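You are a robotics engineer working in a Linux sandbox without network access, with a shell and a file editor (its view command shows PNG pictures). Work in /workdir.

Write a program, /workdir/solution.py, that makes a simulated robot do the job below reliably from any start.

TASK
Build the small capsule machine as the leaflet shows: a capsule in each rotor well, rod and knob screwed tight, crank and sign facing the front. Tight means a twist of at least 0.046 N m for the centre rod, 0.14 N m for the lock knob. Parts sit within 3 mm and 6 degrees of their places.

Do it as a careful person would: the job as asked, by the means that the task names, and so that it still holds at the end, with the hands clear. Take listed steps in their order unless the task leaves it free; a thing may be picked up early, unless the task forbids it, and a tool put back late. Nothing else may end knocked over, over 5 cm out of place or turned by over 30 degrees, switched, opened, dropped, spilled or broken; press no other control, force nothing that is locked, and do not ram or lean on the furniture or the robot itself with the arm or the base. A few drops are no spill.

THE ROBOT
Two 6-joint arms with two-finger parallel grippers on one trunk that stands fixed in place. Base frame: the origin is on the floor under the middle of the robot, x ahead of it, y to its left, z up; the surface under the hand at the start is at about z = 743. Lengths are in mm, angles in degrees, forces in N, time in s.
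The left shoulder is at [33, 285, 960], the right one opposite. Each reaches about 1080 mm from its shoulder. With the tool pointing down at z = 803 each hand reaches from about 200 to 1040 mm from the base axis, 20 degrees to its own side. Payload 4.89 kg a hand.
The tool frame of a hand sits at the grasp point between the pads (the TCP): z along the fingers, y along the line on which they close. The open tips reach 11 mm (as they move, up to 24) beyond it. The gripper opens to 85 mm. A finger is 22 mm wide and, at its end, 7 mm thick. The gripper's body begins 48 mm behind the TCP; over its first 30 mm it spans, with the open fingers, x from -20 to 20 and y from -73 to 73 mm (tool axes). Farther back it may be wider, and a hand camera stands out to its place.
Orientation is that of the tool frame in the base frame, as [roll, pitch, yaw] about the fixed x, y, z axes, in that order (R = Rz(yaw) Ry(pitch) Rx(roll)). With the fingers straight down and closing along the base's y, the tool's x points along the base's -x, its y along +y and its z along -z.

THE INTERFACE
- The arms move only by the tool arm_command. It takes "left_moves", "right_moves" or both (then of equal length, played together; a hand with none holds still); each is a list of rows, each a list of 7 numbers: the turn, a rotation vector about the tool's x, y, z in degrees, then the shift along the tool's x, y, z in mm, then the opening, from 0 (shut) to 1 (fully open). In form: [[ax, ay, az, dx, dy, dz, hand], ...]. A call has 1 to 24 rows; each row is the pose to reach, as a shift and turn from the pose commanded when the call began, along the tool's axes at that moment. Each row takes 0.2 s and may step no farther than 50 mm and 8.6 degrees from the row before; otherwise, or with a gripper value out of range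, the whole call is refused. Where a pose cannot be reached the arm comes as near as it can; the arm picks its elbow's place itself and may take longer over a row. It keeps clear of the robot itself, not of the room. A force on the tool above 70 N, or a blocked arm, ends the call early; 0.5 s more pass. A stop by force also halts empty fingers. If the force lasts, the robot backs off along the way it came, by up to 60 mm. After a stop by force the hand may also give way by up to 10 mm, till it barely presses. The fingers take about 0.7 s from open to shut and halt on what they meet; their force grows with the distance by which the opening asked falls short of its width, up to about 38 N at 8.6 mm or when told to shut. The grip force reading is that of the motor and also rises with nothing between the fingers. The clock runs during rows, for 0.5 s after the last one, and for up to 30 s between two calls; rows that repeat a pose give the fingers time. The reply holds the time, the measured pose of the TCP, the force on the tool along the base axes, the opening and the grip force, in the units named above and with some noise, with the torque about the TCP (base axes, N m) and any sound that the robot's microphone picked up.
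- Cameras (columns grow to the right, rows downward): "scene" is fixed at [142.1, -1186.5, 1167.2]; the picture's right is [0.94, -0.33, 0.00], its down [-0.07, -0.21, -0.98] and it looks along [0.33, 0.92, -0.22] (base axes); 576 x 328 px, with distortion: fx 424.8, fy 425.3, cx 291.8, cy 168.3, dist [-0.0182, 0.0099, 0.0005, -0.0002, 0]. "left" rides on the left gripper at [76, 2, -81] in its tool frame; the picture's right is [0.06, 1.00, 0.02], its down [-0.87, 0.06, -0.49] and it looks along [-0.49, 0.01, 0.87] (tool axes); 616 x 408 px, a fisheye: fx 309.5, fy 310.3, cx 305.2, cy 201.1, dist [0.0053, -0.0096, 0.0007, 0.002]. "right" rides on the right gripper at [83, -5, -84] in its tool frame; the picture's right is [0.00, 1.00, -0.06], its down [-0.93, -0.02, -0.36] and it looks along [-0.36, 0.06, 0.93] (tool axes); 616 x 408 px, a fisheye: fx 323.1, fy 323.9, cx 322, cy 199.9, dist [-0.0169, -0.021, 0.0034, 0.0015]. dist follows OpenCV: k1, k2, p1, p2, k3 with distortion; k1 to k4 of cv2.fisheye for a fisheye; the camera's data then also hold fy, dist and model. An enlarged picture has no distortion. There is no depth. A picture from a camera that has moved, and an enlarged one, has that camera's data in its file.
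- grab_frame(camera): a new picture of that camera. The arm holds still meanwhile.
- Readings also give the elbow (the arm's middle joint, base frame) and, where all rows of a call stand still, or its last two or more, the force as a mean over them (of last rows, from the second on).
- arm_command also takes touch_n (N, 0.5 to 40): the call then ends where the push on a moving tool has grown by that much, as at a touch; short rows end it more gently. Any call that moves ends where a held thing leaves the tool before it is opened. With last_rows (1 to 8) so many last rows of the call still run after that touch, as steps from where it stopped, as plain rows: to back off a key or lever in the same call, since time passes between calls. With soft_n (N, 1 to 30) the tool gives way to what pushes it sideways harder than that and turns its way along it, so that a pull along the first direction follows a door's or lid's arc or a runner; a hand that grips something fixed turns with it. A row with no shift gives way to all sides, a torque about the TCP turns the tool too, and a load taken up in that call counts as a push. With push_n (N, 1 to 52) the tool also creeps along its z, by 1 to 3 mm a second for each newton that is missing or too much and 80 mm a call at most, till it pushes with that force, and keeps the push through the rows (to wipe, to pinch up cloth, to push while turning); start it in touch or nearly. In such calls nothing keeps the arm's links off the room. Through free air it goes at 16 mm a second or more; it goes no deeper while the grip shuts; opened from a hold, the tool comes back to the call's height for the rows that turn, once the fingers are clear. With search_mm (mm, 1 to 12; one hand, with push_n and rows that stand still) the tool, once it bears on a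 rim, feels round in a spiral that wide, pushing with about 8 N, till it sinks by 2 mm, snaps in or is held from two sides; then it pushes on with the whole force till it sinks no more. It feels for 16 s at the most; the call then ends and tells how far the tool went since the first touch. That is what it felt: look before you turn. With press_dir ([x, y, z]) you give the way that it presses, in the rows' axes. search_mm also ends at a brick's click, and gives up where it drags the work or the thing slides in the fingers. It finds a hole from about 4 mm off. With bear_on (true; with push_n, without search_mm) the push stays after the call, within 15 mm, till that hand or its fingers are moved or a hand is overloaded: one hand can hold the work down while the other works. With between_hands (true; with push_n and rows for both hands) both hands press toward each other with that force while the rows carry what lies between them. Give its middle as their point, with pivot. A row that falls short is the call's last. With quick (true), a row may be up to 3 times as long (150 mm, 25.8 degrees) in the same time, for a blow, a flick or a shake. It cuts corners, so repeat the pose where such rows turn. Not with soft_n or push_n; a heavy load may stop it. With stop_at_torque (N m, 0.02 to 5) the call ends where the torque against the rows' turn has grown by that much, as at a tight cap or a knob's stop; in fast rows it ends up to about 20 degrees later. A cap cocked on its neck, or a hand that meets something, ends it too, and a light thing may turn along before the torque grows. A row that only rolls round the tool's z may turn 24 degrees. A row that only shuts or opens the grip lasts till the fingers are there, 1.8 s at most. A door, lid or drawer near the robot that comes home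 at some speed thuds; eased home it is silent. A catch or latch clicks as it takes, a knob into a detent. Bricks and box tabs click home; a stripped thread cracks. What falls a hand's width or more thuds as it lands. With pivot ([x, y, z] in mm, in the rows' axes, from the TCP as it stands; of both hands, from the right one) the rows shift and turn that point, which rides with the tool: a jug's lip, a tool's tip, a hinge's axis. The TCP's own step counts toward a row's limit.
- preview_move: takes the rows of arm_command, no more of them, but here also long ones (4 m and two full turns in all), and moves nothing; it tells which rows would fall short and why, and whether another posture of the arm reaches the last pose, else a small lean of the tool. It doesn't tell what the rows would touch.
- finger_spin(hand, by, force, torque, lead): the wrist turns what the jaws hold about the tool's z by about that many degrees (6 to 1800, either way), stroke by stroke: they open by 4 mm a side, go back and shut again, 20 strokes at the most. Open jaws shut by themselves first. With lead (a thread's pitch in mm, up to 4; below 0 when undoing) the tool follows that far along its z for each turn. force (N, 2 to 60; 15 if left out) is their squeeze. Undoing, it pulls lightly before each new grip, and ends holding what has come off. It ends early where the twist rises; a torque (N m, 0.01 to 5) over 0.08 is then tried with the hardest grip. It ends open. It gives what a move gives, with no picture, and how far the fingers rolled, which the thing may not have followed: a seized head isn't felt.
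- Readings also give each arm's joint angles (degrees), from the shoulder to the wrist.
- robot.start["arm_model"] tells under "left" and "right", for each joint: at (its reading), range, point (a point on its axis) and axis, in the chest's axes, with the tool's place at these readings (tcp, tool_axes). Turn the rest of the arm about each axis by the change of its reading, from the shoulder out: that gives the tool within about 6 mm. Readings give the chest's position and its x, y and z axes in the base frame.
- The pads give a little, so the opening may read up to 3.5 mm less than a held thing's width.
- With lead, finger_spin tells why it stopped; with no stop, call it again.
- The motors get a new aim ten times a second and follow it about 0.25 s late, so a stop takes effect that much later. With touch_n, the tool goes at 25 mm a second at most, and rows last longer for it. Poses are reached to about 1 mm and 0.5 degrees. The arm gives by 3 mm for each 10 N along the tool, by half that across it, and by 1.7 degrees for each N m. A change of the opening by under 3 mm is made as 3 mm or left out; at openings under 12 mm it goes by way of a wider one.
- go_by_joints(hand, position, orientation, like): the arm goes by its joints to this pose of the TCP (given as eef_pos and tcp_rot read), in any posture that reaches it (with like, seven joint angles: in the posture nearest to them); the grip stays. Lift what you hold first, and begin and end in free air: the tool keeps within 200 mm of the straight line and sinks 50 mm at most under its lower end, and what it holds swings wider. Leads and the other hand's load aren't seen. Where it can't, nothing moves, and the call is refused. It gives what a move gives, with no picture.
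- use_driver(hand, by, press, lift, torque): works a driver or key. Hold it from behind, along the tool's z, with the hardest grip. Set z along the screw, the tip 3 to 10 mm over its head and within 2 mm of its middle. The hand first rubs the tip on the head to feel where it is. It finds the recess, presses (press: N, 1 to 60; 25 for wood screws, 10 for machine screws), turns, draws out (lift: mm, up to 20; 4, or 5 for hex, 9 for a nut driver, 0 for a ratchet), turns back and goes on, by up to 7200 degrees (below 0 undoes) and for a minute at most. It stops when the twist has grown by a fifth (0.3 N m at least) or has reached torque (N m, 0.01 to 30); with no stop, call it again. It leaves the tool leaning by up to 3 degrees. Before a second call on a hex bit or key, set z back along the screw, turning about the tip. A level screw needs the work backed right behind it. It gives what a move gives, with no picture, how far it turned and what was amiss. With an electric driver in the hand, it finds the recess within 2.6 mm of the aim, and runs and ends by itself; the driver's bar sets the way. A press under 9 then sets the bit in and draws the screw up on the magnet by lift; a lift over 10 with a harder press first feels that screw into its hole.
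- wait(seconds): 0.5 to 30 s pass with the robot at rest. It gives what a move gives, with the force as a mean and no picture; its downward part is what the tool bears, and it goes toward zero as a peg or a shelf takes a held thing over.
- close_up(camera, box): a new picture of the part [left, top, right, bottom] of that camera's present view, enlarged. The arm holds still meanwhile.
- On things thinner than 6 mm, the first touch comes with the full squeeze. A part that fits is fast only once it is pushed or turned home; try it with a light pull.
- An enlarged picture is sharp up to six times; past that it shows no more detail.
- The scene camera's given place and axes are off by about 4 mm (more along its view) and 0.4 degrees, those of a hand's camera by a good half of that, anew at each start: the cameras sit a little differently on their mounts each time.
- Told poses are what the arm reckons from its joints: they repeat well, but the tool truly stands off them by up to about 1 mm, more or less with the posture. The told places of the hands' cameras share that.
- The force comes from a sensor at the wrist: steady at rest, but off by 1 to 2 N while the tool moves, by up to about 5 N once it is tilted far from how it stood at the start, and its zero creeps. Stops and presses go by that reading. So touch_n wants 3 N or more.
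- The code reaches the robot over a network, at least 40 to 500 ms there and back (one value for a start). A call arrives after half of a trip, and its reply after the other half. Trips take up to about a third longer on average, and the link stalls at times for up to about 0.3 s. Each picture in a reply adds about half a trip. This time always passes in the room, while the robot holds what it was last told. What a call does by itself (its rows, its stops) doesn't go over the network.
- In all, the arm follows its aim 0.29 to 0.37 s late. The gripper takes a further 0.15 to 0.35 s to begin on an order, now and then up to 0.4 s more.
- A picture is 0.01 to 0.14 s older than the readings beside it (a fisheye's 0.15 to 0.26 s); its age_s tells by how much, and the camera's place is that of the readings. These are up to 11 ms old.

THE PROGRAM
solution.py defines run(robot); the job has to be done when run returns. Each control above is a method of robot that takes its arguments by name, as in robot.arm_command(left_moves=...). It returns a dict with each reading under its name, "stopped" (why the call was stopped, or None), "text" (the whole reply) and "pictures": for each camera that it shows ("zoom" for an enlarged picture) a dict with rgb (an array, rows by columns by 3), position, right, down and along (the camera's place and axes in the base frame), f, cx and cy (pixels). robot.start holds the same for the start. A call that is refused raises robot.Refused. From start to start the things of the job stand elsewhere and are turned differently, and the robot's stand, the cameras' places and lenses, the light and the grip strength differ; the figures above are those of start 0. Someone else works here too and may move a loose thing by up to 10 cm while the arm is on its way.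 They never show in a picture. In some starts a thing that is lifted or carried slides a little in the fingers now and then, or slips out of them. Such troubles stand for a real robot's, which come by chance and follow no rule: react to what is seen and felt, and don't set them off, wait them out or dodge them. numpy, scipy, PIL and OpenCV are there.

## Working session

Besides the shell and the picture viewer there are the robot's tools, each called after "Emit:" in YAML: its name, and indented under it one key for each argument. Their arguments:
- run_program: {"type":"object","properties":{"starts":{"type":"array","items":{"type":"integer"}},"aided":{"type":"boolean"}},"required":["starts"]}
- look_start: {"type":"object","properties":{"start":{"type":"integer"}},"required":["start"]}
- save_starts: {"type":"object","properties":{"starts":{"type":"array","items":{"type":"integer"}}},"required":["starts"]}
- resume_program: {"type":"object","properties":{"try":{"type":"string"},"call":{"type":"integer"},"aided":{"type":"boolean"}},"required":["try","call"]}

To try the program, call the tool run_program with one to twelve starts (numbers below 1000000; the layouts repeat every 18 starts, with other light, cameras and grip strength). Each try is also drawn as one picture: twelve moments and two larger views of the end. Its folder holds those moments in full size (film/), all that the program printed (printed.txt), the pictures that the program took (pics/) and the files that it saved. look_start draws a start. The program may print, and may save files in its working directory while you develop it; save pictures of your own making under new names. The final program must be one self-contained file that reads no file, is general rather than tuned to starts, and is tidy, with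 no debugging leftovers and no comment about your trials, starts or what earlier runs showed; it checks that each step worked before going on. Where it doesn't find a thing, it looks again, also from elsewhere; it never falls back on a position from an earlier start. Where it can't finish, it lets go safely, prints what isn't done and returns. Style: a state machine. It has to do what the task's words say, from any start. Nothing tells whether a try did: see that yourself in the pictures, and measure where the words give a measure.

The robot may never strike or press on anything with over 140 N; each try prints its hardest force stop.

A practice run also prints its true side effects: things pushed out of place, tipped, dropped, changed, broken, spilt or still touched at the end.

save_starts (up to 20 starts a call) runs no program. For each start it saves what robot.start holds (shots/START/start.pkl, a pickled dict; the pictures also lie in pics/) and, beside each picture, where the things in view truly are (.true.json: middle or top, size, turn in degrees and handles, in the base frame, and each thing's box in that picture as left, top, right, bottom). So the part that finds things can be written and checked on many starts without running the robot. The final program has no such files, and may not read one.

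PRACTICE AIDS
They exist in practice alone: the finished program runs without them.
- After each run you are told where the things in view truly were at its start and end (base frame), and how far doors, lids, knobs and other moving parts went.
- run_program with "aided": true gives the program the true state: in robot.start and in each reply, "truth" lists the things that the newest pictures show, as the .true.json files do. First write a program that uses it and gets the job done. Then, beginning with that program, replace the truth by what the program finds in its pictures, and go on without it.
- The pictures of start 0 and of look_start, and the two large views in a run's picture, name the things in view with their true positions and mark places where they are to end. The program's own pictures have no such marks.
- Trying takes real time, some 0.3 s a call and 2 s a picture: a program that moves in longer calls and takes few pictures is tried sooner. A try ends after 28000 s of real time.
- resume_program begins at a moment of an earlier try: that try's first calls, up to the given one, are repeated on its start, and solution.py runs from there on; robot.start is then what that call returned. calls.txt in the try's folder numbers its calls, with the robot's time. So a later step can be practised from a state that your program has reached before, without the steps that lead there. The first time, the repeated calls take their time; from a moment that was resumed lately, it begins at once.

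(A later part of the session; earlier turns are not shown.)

View /workdir/pics/m.png

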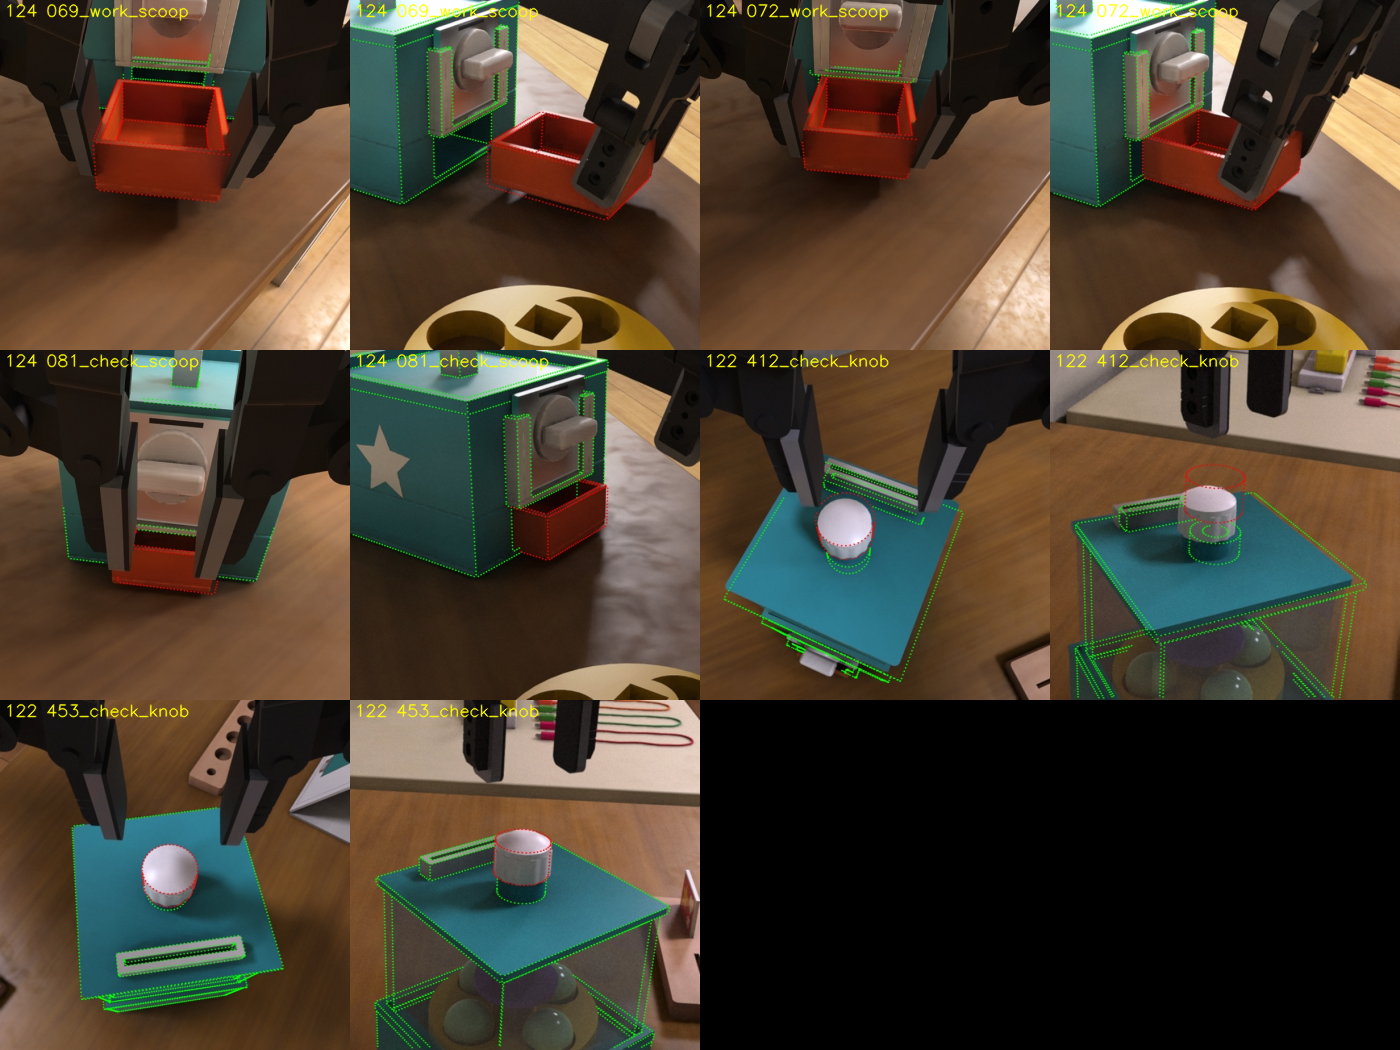

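```bash
cd /workdir && ls && wc -l src/* && cat src/g_job.py
```

```text
build.py
dev
pics
runs
shots
solution.py
src
start0
   331 src/a_geom.py
   161 src/b_parts.py
   213 src/c_arm.py
   277 src/d_vision.py
   273 src/e_find.py
   379 src/f_room.py
   557 src/g_job.py
   100 src/z_dev.py
  2291 total


# ---------------------------------------------------------------- the job

class State(enum.Enum):
    SURVEY = enum.auto()
    CALIBRATE = enum.auto()
    INVENTORY = enum.auto()
    PLAN = enum.auto()
    APPROACH = enum.auto()
    GRIP = enum.auto()
    CARRY = enum.auto()
    SET_DOWN = enum.auto()
    HAND_OVER = enum.auto()
    ALIGN = enum.auto()
    INSERT = enum.auto()
    RUN_DOWN = enum.auto()
    TIGHTEN = enum.auto()
    RELEASE = enum.auto()
    PUSH_HOME = enum.auto()
    CHECK = enum.auto()
    INSPECT = enum.auto()
    RECOVER = enum.auto()
    END = enum.auto()


TOLD_TABLE_HEIGHT = 743.0
MOST_VISITS = {State.SURVEY: 7, State.PLAN: 14, State.ALIGN: 12, State.RUN_DOWN: 10, State.PUSH_HOME: 4,
               State.INSPECT: 6, State.RECOVER: 6}  # for each step


class Job:
    def __init__(self, robot):
        self.rig = Rig(robot)
        self.room = Room(self.rig.hands, TOLD_TABLE_HEIGHT)
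        self.housing = Body(SHAPES["housing"], shift(z=TOLD_TABLE_HEIGHT), 0.96, "housing")
        self.room.machine[self.housing] = np.eye(4)
        self.state, self.steps, self.visits = State.SURVEY, list(STEPS), collections.Counter()
        self.views, self.calibrated = [], False
        self.plan = self.taken_from = self.watcher = None
        self.handlers = {
            State.SURVEY: self.survey, State.CALIBRATE: self.calibrate, State.INVENTORY: self.inventory,
            State.PLAN: self.make_plan, State.APPROACH: self.approach, State.GRIP: self.grip,
            State.CARRY: self.bring, State.SET_DOWN: self.set_down, State.HAND_OVER: self.hand_over,
            State.ALIGN: self.align, State.INSERT: self.insert, State.RUN_DOWN: self.run_down,
            State.TIGHTEN: self.tighten, State.RELEASE: self.release, State.PUSH_HOME: self.push_home,
            State.CHECK: self.check, State.INSPECT: self.inspect, State.RECOVER: self.recover}

    def run(self):
        while self.state is not State.END:
            mark(self)  #D
            self.visits[self.state] += 1
            if self.visits[self.state] > MOST_VISITS.get(self.state, 20):
                break
            try:
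                self.state = self.handlers[self.state]()
            except Trouble as trouble:
                print(f"{self.state.name}: {trouble}")
                log('TROUBLE', trouble)  #D
                self.state = State.RECOVER
        self.finish()

    def finish(self):
        for tidy, hand in itertools.product((self.put_down, self.park), self.rig.hands):
            with contextlib.suppress(Trouble):
                tidy(hand)
        if self.state is State.END:
            print("The machine is built.")
        else:
            print("Not done: " + (", ".join(step.part for step in self.steps) or "the last check of the scoop"))

    @property
    def step(self):
        return self.steps[0]

    @property
    def part(self):
        return self.plan.part

    def place_machine(self, at):
        """Stand the machine level on the table, with each part in the middle of its seat."""
        level = pose((*at[:2, 3], self.room.table)) @ turn(Z, heading(at[:3, 0]))
        for body, seat in self.room.machine.items():
            body.pose = level @ seat

    def landmarks(self):
        """The machine's parts that show clearly."""
        names = ("housing", "hopper", "cover") if self.room.built("hopper") else ("housing", "rotor")
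        return [body for body in self.room.machine if body.name in names]

    # ------------------------------------------------------------ moving

    def clear_way(self, hand, goal):
        """A free way to the goal, or None; the other hand is parked if that helps."""
        room, other = self.room, hand.other
        way = room.route(hand, goal)
        if (way is None or room.arm_gap(hand, goal) < ARM_MARGIN) and other.load is None:
            self.go(other, room.route(other, room.parking(other)))
            self.watcher = None
            way = room.route(hand, goal)
        return way

    def travel(self, hand, goal):
        self.go(hand, self.clear_way(hand, goal))

    def visit(self, hand, posts):
        """Take the open hand to the first of a few posts that it finds a way to; tells if there was one."""
        hand.opening = FULL_WIDTH
        way = first(self.clear_way(hand, post) for post in itertools.islice(posts, 0, 20, 4))
        if way:
            self.go(hand, way)
        return bool(way)

    def go(self, hand, way):
        if way is None:
            raise Trouble(f"no free way for the {hand.name} hand")
        corners = [corner for corner in way for _ in range(2)]
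        stopped = self.rig.slide(hand, *corners, step=20 if hand.load else 40, settle=1)
        if not stopped and 3 < apart(hand.pose, way[-1])[0] < 30:
            stopped = self.rig.slide(hand, way[-1])
        if stopped or apart(hand.pose, way[-1])[0] > 3:
            raise Trouble(f"the {hand.name} hand did not arrive: {stopped or 'out of reach'}")

    def park(self, hand):
        self.travel(hand, self.room.parking(hand))

    def let_go(self, hand, rise=BACK_OFF):
        hand.load = None
        self.rig.set_jaws(hand, hand.width + 9)
        self.rig.slide(hand, hand.aim @ shift(z=-rise), step=15)

    def put_down(self, hand):
        """Put what the hand holds where it was taken, or else on a free spot, or else straight down."""
        room, part = self.room, hand.load
        if part is None:
            return
        cloud = room.cloud(part)
        tools = [spot @ inverse(hand.hold) for spot in (self.taken_from, *room.places(resting(part, 0, room.table), 4))]
        tool = first(tool for tool in tools if room.allows(hand, shift(z=4) @ tool, hand.width + 9, cloud, 0))
        with contextlib.suppress(Trouble):
            if tool is not None:
                self.travel(hand, shift(z=LIFT) @ tool)
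        if hand.load is not None:
            self.rig.feel(hand, shift(z=room.table - part.bottom) @ hand.aim)
            self.let_go(hand)

    def post_watcher(self):
        """Put the other hand where its camera sees the seat from the side, out of the working arm's way."""
        plan, part, hand, posts = self.plan, self.part, self.plan.hand.other, ()
        if plan.base:
            stations = plan.stations()
            take, put = shift(z=BACK_OFF) @ plan.tool(part.pose), plan.tool(stations[0])
            busy = [take, *plan.hand.path(shift(z=100) @ take, put, 100, 45), plan.tool(stations[-1])]
            if self.step.torque:
                busy += [put @ turn(Z, angle) for angle in range(45, 360, 45)]
            target = stations[-2][:3, 3]
            own = heading(target - (put @ plan.hand.mount)[:3, 3])
            facing = heading(self.housing.pose[:3, 1])

            def cost(azimuth, dip, distance):
                behind = max(0, abs(wrap(azimuth - facing)) - 60) / 30 * (part.name in ("plate", "scoop"))
                return np.cos(np.radians(azimuth - own)) ** 2 + behind + distance / 200 + dip / 40

            posts = self.room.viewpoints(hand, target, cost, (260, 320, 390, 470), (25, 35, 48), busy)
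        self.watcher = hand if self.visit(hand, posts) else None
        if self.watcher is None:
            self.park(hand)

    # ------------------------------------------------------------ looking

    def look_from(self, hand, target, azimuths, dip, distance):
        """Bring the camera as near as may be to one of the azimuths, a dip and a distance; tells if it got there."""
        def cost(azimuth, steep, far):
            return (np.abs(wrap(azimuth - np.array(azimuths))).min() + abs(steep - dip)) / 30 + far / 60

        return self.visit(hand, self.room.viewpoints(hand, target, cost, distance + np.array([0, 60, 130]),
                                                     (35, 50, 65, 85), [hand.other.pose]))

    def look_at_machine(self, target, hands=None):
        """Close-ups from the hands, with the machine laid on them in the first hand's reckoning."""
        self.place_machine(self.housing.pose)
        views = [self.rig.close_up(hand, target, 90) for hand in hands or (self.plan.hand, self.watcher) if hand]
        keep(self.state.name.lower() + '_' + self.part.name, views)  #D
        landmarks, centre, things = self.landmarks(), self.housing.world((0, 0, DECK)), self.room.things
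        before = self.housing.pose  #D
        near = np.array([-1.5, 0, 1.5])

        def lock(view, reach, angles):
            freedom, share = lock_on(view, landmarks, centre, things, reach, (0,), angles)
            if share < 0.5:
                freedom.move_to(np.zeros(7))
            return share, freedom

        locks = [lock(view, 6, near) for view in views]
        if best(locks)[0] < 0.5:
            locks = [lock(view, 18, range(-39, 40, 3)) for view in views]
        share, surest = best(locks)
        if share < 0.5:
            shot('lost_machine', views, landmarks, things)  #D
            raise Trouble("the machine is not where it was")
        locks = [found if found[0] >= 0.5 else lock(view, 6 + length(surest.value[:3]), surest.value[5] + near)
                 for view, found in zip(views, locks)]
        freedoms = [Freedom(dict.fromkeys(self.room.machine, pose(centre)), (20, 20, 1, 0, 0, 30))]
        for (_, freedom), spread in zip(locks, ((), (1.2, 1.2, 1.2, 0.15, 0.15, 0.15))):
            freedom.spread = spread
            freedoms.append(freedom)
        fit(views, landmarks, freedoms, things, (1.5, 1.2, 1.0, 0.6))
        log('machine', [s for s, _ in locks], delta(before, self.housing.pose)[[0, 1, 2, 5]], freedoms[-1].value[:3])  #D
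        return views, freedoms

    def see_in_fingers(self, hand, views):
        """Find how the load has slid between the pads; gives that freedom."""
        part = hand.load
        before = part.pose  #D
        grip = Freedom({part: hand.pose @ shift(z=15)}, (6, 0.7, 6, 0.7, 8, 0.7))
        share = search(views, [part], grip, turns_about(Y, range(-16, 17, 2) if part.name != "capsule" else (0,)),
                       grid(10, 1.0, hand.pose[:3, 0], hand.pose[:3, 2]), self.room.things, may_stay=True)
        log('in hand', share, merit(views, [part], self.room.things), delta(before, part.pose))  #D
        grip.spread = (6, 1.5, 6, 1.5, 8, 1.5)
        return grip

    def see_on_seat(self, part, seat, views, outward, least=0.22):
        """Lay the part on the views near its seat; gives how far it stands proud of the seat, and its tilt."""
        part.pose = seated = self.housing.pose @ seat
        spread = (3, 3, 3) if part.name in ("capsule", "scoop") else (3, 3, 3, 1, 1, 1)
        share = search(views, [part], free(part, spread), [()], np.outer(np.arange(25), outward), self.room.things)
        log('SEATED', part.name, share, merit(views, [part], self.room.things), delta(seated, part.pose))  #D
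        shot('check_' + part.name, views, [*self.landmarks(), part], self.room.things)  #D
        off = (part.pose - seated)[:3, 3]
        if share < 0.33 or merit(views, [part], self.room.things) < least or length(np.cross(off, outward)) > 5:
            raise Trouble(f"the {part.name} is not on its seat")
        return off @ outward, apart(seated, part.pose)[1]

    # ------------------------------------------------------------ states: finding the things

    def survey(self):
        """Look over the whole table, from other places each time, and find the machine."""
        rig, room = self.rig, self.room
        for hand in rig.hands:
            hand.opening = FULL_WIDTH
        self.place_machine(self.housing.pose)
        views = self.views = [rig.frame(hand) for hand in rig.hands if room.borders is None]
        stagger = (0, -1, 1)[(self.visits[State.SURVEY] - 1) % 3]
        for ahead, aside, dip in ((820, 0.4, 60), (820, 0.9, 60), (450, 0.9, 75), (450, 0.4, 75)):
            if not self.calibrated and views:
                room.borders = table_borders(views, room.table)
            for hand in rig.hands:
                spots = [np.array([hand.base[0] + ahead + 50 * stagger, share * hand.base[1], room.table])
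                         for share in np.arange(aside, 0.2, -0.1)]
                post = room.first_allowed(hand, [hand.looking(spot, 460 / np.sin(np.radians(dip)), 20 * stagger, dip)
                                                 for spot in spots])
                if post is not None:
                    self.travel(hand, post)
                    views.append(rig.frame(hand))
        keep('survey', views)  #D
        finder, known, room.things = Finder(views, room), room.things, room.named("leaflet")
        if not room.things:
            rating, leaflet = finder.leaflet()
            log('leaflet', rating, room.borders[:, 3])  #D
            room.things += [leaflet] * int(rating > 0.2)
        settings = (5.0, 2.0) if self.calibrated else (8.0, 4.0, (8, 0, 0, 20, 0.04))
        rating, housing = best(finder.within(finder.free_cells(), self.landmarks(), 2, *settings))
        log('housing', rating, housing and (housing.pose[:3, 3], heading(housing.pose[:3, 0]), housing.scale))  #D
        if rating < 0.15:
            room.things = known or room.things
            return State.SURVEY
        room.things += room.machine
        if not self.calibrated:
            self.housing.pose, self.housing.scale = housing.pose, housing.scale
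            return State.CALIBRATE
        self.place_machine(housing.pose)
        return State.INVENTORY

    def calibrate(self):
        """Measure on the housing how the cameras sit on the hands, the kit's scale and the table's height."""
        rig, room, housing = self.rig, self.room, self.housing
        target, views = housing.world((0, 0, 70)), []
        for hand in rig.hands:
            self.park(hand.other)
            for side, dip, distance in ((-85, 50, 250), (0, 85, 230), (0, 70, 450), (85, 50, 250)):
                if self.look_from(hand, target, [heading(target - hand.base) + side], dip, distance):
                    views.append(rig.close_up(hand, target, 95))
        keep('calib', views)  #D
        locks = {view: lock_on(view, [housing], target, (), 12, range(-20, 21, 4), (0,)) for view in views}
        views = [view for view, (_, share) in locks.items() if share > 0.55]
        log('locks', [share for _, share in locks.values()])  #D
        if any(sum(view.hand is hand for view in views) < 2 for hand in rig.hands):
            return State.SURVEY
        housing.pose = max((housing.pose @ turn(Z, angle) for angle in SQUARE),
                           key=lambda turned: merit(views, [housing.moved(turned)], ()))
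        postures = [locks[view][0] for view in views]
        for posture in postures:
            posture.spread = (0.35, 0.35, 0.35, 0.1, 0.1, 0.1)
< truncated 2 characters >      mounts = [Freedom({view: view.pose for view in views + self.views if view.hand is hand},
                          (2, 2, 5, 0.25, 0.25, 0.25)) for hand in rig.hands]
        share = fit(views, [housing], [free(housing, (9, 9, 9, 0, 0, 5, 0.04)), *mounts, *postures], (),
                    (1, 1, 1, 0.7, 0.5))
        log('calib', share, housing.scale, housing.pose[:3, 3], [m.value[:6] for m in mounts], heading(housing.pose[:3, 0]))  #D
        if share < 0.6:
            return State.SURVEY
        for hand, mount in zip(rig.hands, mounts):
            hand.mount_error = twist(mount.value)
        room.table, room.scale, self.calibrated = housing.pose[2, 3], housing.scale, True
        return State.INVENTORY

    def inventory(self):
        room, finder = self.room, Finder(self.views, self.room)
        needed = collections.Counter(KIT) - collections.Counter(body.name for body in room.machine)
        lost = self.part.name if self.visits[State.GRIP] else None
        for name in sorted(needed, key=lambda name: name == lost):
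            base, places = free_seats(room, self.step) if name == lost and self.visits[State.ALIGN] else (None, ())
            finder.add(name, needed[name], name == lost, [base.pose @ pose(place) for place in places])
        audit(self)  #D
        self.views = []
        missing = [name for name, count in needed.items() if len(room.loose(name)) < count]
        if missing:
            print("Not seen: " + ", ".join(missing))
        return State.SURVEY if missing and self.visits[State.SURVEY] < 2 else State.PLAN

    def make_plan(self):
        self.place_machine(self.housing.pose)
        if not self.steps:
            return State.INSPECT
        if not self.room.loose(self.step.part):
            return State.SURVEY
        plan = first(plans_for(self.room, self.steps, self.visits[State.SET_DOWN] < 2))
        if plan is None:
            raise Trouble(f"no hand can bring the {self.step.part} to its seat")
        log('plan', plan.part.name, plan.hand.name, 'seat' if plan.base else 'over' if plan.onward else plan.seat[:2, 3], plan.grasp.cost, plan.opening, plan.way[-1])  #D
        self.plan = plan
        return State.APPROACH

    # ------------------------------------------------------------ states: taking and carrying

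    def approach(self):
        """Hover over the part and see exactly how it lies."""
        plan, part, hand, things = self.plan, self.part, self.plan.hand, self.room.things
        self.post_watcher()
        views, face, fallen = [], heading(part.pose[:3, 1]), part.name in TILTS and self.visits[State.RECOVER] > 0
        doubtful = fallen or part.pose[2, 2] < 0.99 or part.name == "sign"
        if doubtful and self.look_from(hand, part.middle, (face, face + 180), 55, 200):
            views.append(self.rig.close_up(hand, part.middle, part.radius + 25))
        hand.opening = plan.opening
        self.travel(hand, plan.tool(part.pose) @ shift(z=-BACK_OFF))
        views.append(self.rig.close_up(hand, part.middle, part.radius + 25))
        keep('hover_' + part.name, views)  #D
        rated = settle(views, [part], things, 10, 1.2, (0.7, 0, 0, 20), (0,) * (len(views) == 1), 1.0, fallen)
        rating, seen = best([(1.1 * rated[0][0], rated[0][1]), *rated])
        expected, part.pose = part.pose, seen.pose
        share = fit(views[-1:], [part], [free(part, (0.3, 0.3, 0.1, 0, 0, 0.3))], things, (1, 0.7, 0.5))
        log('hover', [r for r, _ in rated], share, delta(expected, part.pose))  #D
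        shot('hover_' + part.name, views, [part], things)  #D
        if rating < 0.2 or share < 0.35:
            self.room.misses.append(part.moved(expected))
            part.pose = expected
            raise Trouble(f"the {part.name} is not where it was")
        self.taken_from = part.pose
        return State.GRIP if apart(expected, part.pose)[1] < 30 else State.PLAN

    def grip(self):
        """Shut the fingers on the part and lift it; for a thin part, first feel for what it lies on."""
        rig, plan, part, hand = self.rig, self.plan, self.part, self.plan.hand
        hold, tool = plan.hold, plan.tool(part.pose)
        rig.slide(hand, tool @ shift(z=-BACK_OFF + 5), settle=0)
        rig.feel(hand, tool, step=5)
        if hand.body(tool, plan.width).bottom < part.bottom + 2 and not hand.other.load:
            if rig.feel(hand, shift(z=part.bottom - 3 - hand.body().bottom) @ hand.aim, step=0.7, force=3):
                tool = shift(z=min(2.0, hand.body().bottom - part.bottom)) @ tool
            rig.feel(hand, tool)
        if apart(hand.pose, tool)[0] < 2.5:
            rig.set_jaws(hand, plan.width - 6 if part.name == "capsule" else 0)
        log('grip', hand.width, plan.width, delta(tool, hand.pose)[:3], hand.force)  #D
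        if not max(1.0, plan.width - 3.5) < hand.width < plan.width + 2:
            rig.set_jaws(hand, plan.opening)
            rig.slide(hand, tool @ shift(z=-STAND_OFF if hand.other.load else -BACK_OFF))
            raise Trouble(f"the fingers missed the {part.name}")
        seen = inverse(hand.pose) @ part.pose
        hand.take(part, pose((seen[:3, 3] - hold[:3, 3]) * (1, 0, 1)) @ hold)
        if hand.other.load:
            self.let_go(hand.other, STAND_OFF)
            self.park(hand.other)
        elif plan.base and length(np.linspace(*plan.stations()[-2:], 20)[:, :3, 3] - part.pose[:3, 3]).min() < 12:
            return State.ALIGN
        else:
            rig.slide(hand, shift(z=LIFT) @ hand.aim, step=10, settle=0)
        return State.CARRY

    def bring(self):
        plan, hand = self.plan, self.plan.hand
        self.travel(hand, plan.stations()[0] @ inverse(hand.hold))
        return State.ALIGN if plan.base else State.HAND_OVER if plan.onward else State.SET_DOWN

    def set_down(self):
        plan, hand = self.plan, self.plan.hand
        self.rig.feel(hand, shift(z=-0.5) @ plan.seat @ inverse(hand.hold))
        self.let_go(hand)
        self.part.pose = plan.seat
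        return State.PLAN

    def hand_over(self):
        """Bring the free hand before the part that the other holds out, and see how the part sits there."""
        plan = self.plan = self.plan.onward
        part, hand = self.part, plan.hand
        hand.opening = plan.opening
        self.travel(hand, plan.tool(part.pose) @ shift(z=-STAND_OFF))
        self.rig.slide(hand, plan.tool(part.pose) @ shift(z=-BACK_OFF), step=20)
        views = [self.rig.close_up(h, part.middle, part.radius + 25) for h in (hand.other, hand)]
        keep('over_' + part.name, views)  #D
        self.see_in_fingers(hand.other, views)
        before = part.pose  #D
        share = fit(views[-1:], [part], [free(part, (0.7, 0.7, 0.7))], (), (1.5, 1, 0.7, 0.5))
        log('offered', share, delta(before, part.pose))  #D
        shot('over_' + part.name, views, [part])  #D
        hand.other.hold = inverse(hand.other.pose) @ part.pose
        return State.GRIP

    # ------------------------------------------------------------ states: fitting

    def align(self):
        """See how the part sits in the fingers and where its seat is, and bring it to the mouth of the seat."""
        plan, part, hand, things = self.plan, self.part, self.plan.hand, self.room.things
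        if self.watcher is None:
            self.post_watcher()
        for look in range(2):
            views, freedoms = self.look_at_machine(plan.stations()[-2][:3, 3])
            freedoms.append(self.see_in_fingers(hand, views))
            if plan.base is not self.housing:
                freedoms.append(free(plan.base, (0.3, 0.3, 0.2, 0, 0, 0.5)))
            fit(views, [*self.landmarks(), part], freedoms, things, (1.5, 1.0, 0.6, 0.5))
            shot('work_' + part.name, views, [*self.landmarks(), part], things)  #D
            hand.hold = inverse(hand.pose) @ part.pose
            if part.name == "capsule":
                hand.hold = pose(carry(inverse(hand.pose), part.middle), plan.hold[:3, :3]) @ shift(z=-plan.width / 2)
            if look == 0:
                self.rig.feel(hand, *[station @ inverse(hand.hold) for station in plan.stations()[:-1]], step=6)
        return State.INSERT

    def remaining(self):
        """How far the part is from the end of its way in, and the direction of that way."""
        stations = self.plan.stations()
        inward = unit(stations[-1][:3, 3] - stations[-2][:3, 3])
        return (stations[-1][:3, 3] - self.part.pose[:3, 3]) @ inward, inward

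    def insert(self):
        """Ease the part in, feeling round where it bears on a rim; a screw that resists a light pull has caught."""
        rig, plan, hand, step = self.rig, self.plan, self.plan.hand, self.step
        tools, near = [station @ inverse(hand.hold) for station in plan.stations()], 2.7 + step.spare
        rig.feel(hand, tools[-2], tools[-1], step=2.5, force=5)
        left, inward = self.remaining()
        log('insert', left, delta(plan.stations()[-1], self.part.pose)[:3], hand.force)  #D
        for rows, push in ((10, {"push_n": 6}), (2, {"push_n": 8, "search_mm": 3})):
            if left > near:
                rig.follow(hand, [hand.aim] * rows, press_dir=list(inward @ hand.aim[:3, :3]), **push)
                left, inward = self.remaining()
                log('search' if rows == 2 else 'pushed', left, delta(plan.stations()[-1], self.part.pose), hand.force)  #D
        mouth = pose((tools[-2][:3, 3] - hand.aim[:3, 3]) @ inward * inward) @ hand.aim
        if left <= near or step.torque and rig.feel(hand, mouth, step=2, force=3):
            return State.RUN_DOWN if step.torque else State.RELEASE
        rig.slide(hand, mouth, tools[0], step=8)
        if self.visits[State.ALIGN] % 4 == 0:
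            raise Trouble(f"the {step.part} does not go in")
        return State.ALIGN

    def run_down(self):
        """Spin the part down its thread till the twist begins to rise."""
        rig, plan, hand = self.rig, self.plan, self.plan.hand
        if hand.load is not None:
            hand.load, square = None, plan.tool(self.part.pose)
            if length((square - hand.pose)[:2, 3]) > 1.2 or apart(square, hand.pose)[1] > 1.5:
                rig.set_jaws(hand, hand.width + 6)
                rig.slide(hand, square, step=3)
        reply = rig.call("finger_spin", hand=hand.name, by=1800, force=20, torque=0.03, lead=1.0)
        hand.rest()
        hand.opening = plan.width + 8
        return State.TIGHTEN if reply["stopped"] else State.RUN_DOWN

    def tighten(self):
        """Turn on to well above the twist that is asked for, pressing down so that the housing stays put."""
        rig, plan, hand, asked = self.rig, self.plan, self.plan.hand, self.step.torque
        height = plan.tool(plan.base.pose @ plan.seat)[2, 3] + 2
        rig.slide(hand, hand.rolled(shift(z=height - hand.aim[2, 3]) @ hand.aim, -140))
        unloaded, twists = hand.torque[2], []
        rig.set_jaws(hand, 0)
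        if abs(hand.width - plan.width) > 3.5:
            self.let_go(hand)
            raise Trouble(f"the {self.part.name} is not on its thread")
        while hand.roll(hand.aim) < 140 and (len(twists) < 8 or max(twists[-3:]) > 0.04):
            rows = [hand.aim @ turn(Z, angle) for angle in (0, 0, 2, 4, 6, 8)]
            rig.follow(hand, rows, push_n=5 + 60 * asked)
            twists.append(hand.torque[2] - unloaded)
            log('twist', twists[-1], hand.force, hand.pose[:3, 3])  #D
            if sum(reading > 1.7 * asked + 0.05 for reading in twists[-3:]) >= 2:
                return State.RELEASE
        return State.RELEASE if np.median(twists[-5:]) > 1.2 * asked else State.RUN_DOWN

    def release(self):
        self.let_go(self.plan.hand, 100 if self.part.name in ("capsule", "guard") else BACK_OFF)
        return State.PUSH_HOME if self.part.name == "scoop" else State.CHECK

    def push_home(self):
        """Push the scoop the rest of its way with the finger tips."""
        rig, room, housing, width = self.rig, self.room, self.housing, 20
        inward, face, cloud = housing.pose[:3, 1], housing.world((0, -74.5, 19)), room.cloud()
        homes = [pose(face, (housing.pose @ turn(X, lean))[:3, :3]) @ shift(y=-10) @ turn(Z, roll) @ POINTING_DOWN
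                 @ shift(z=1 - tip_reach(width)) for lean in (20, 30, 40) for roll in (90, -90)]
        ways = [(hand, [pose(-28 * inward) @ home @ shift(z=-BACK_OFF), pose(-28 * inward) @ home, home])
                for hand in rig.hands for home in homes]
        ways.sort(key=lambda way: sum(apart(way[0].pose, way[1][0])))
        for hand, (above, before, home) in ways:
            if (all(room.allows(hand, tool, width, cloud, 2) for tool in (above, before))
                    and room.allows(hand, home, width, cloud[cloud[:, 2] > face[2] + 15], 1)):
                hand.opening = width
                self.travel(hand, above)
                rig.slide(hand, before, step=15)
                rig.feel(hand, pose(inward) @ home, step=2, force=3)
                log('push', (hand.pose[:3, 3] - home[:3, 3]) @ inward)  #D
                rig.slide(hand, before, above, step=15)
                return State.CHECK if self.steps else State.INSPECT
        raise Trouble("no hand can push the scoop home")

    def check(self):
        part, plan = self.part, self.plan
        seat = self.room.machine[plan.base] @ plan.seat
        part.pose = self.housing.pose @ seat
        views, _ = self.look_at_machine(part.pose[:3, 3])
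        proud, tilt = self.see_on_seat(part, seat, views, -self.remaining()[1])
        if (proud > 2.5 or tilt > 5) and not self.step.torque:
            return State.PUSH_HOME if part.name == "scoop" else State.PLAN
        self.room.machine[part] = pose(seat[:3, 3])
        self.steps.pop(0)
        self.visits = collections.Counter({State.INSPECT: self.visits[State.INSPECT]})
        return State.PLAN

    def inspect(self):
        """See that the scoop, which nothing holds, is still home; fit it anew if it has come out."""
        scoop = self.room.built("scoop")[0]
        face, inward = self.housing.world((0, -70, 25)), self.housing.pose[:3, 1]
        for hand in sorted(self.rig.hands, key=lambda hand: hand.base @ inward):
            self.park(hand.other)
            if self.look_from(hand, face, heading(inward) + np.array([-60, 60]), 35, 260):
                views, _ = self.look_at_machine(face, [hand])
                with contextlib.suppress(Trouble):
                    proud, _ = self.see_on_seat(scoop, self.room.machine[scoop], views, -inward, least=0.32)
                    return State.PUSH_HOME if proud > 2.2 else State.END
                del self.room.machine[scoop]
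                self.steps = [step for step in STEPS if step.part == "scoop"]
                raise Trouble("the scoop has come out")
        raise Trouble("no camera gets a view of the scoop")

    def recover(self):
        for hand in self.rig.hands:
            self.put_down(hand)
        return State.SURVEY


def run(robot):
    Job(robot).run()
```

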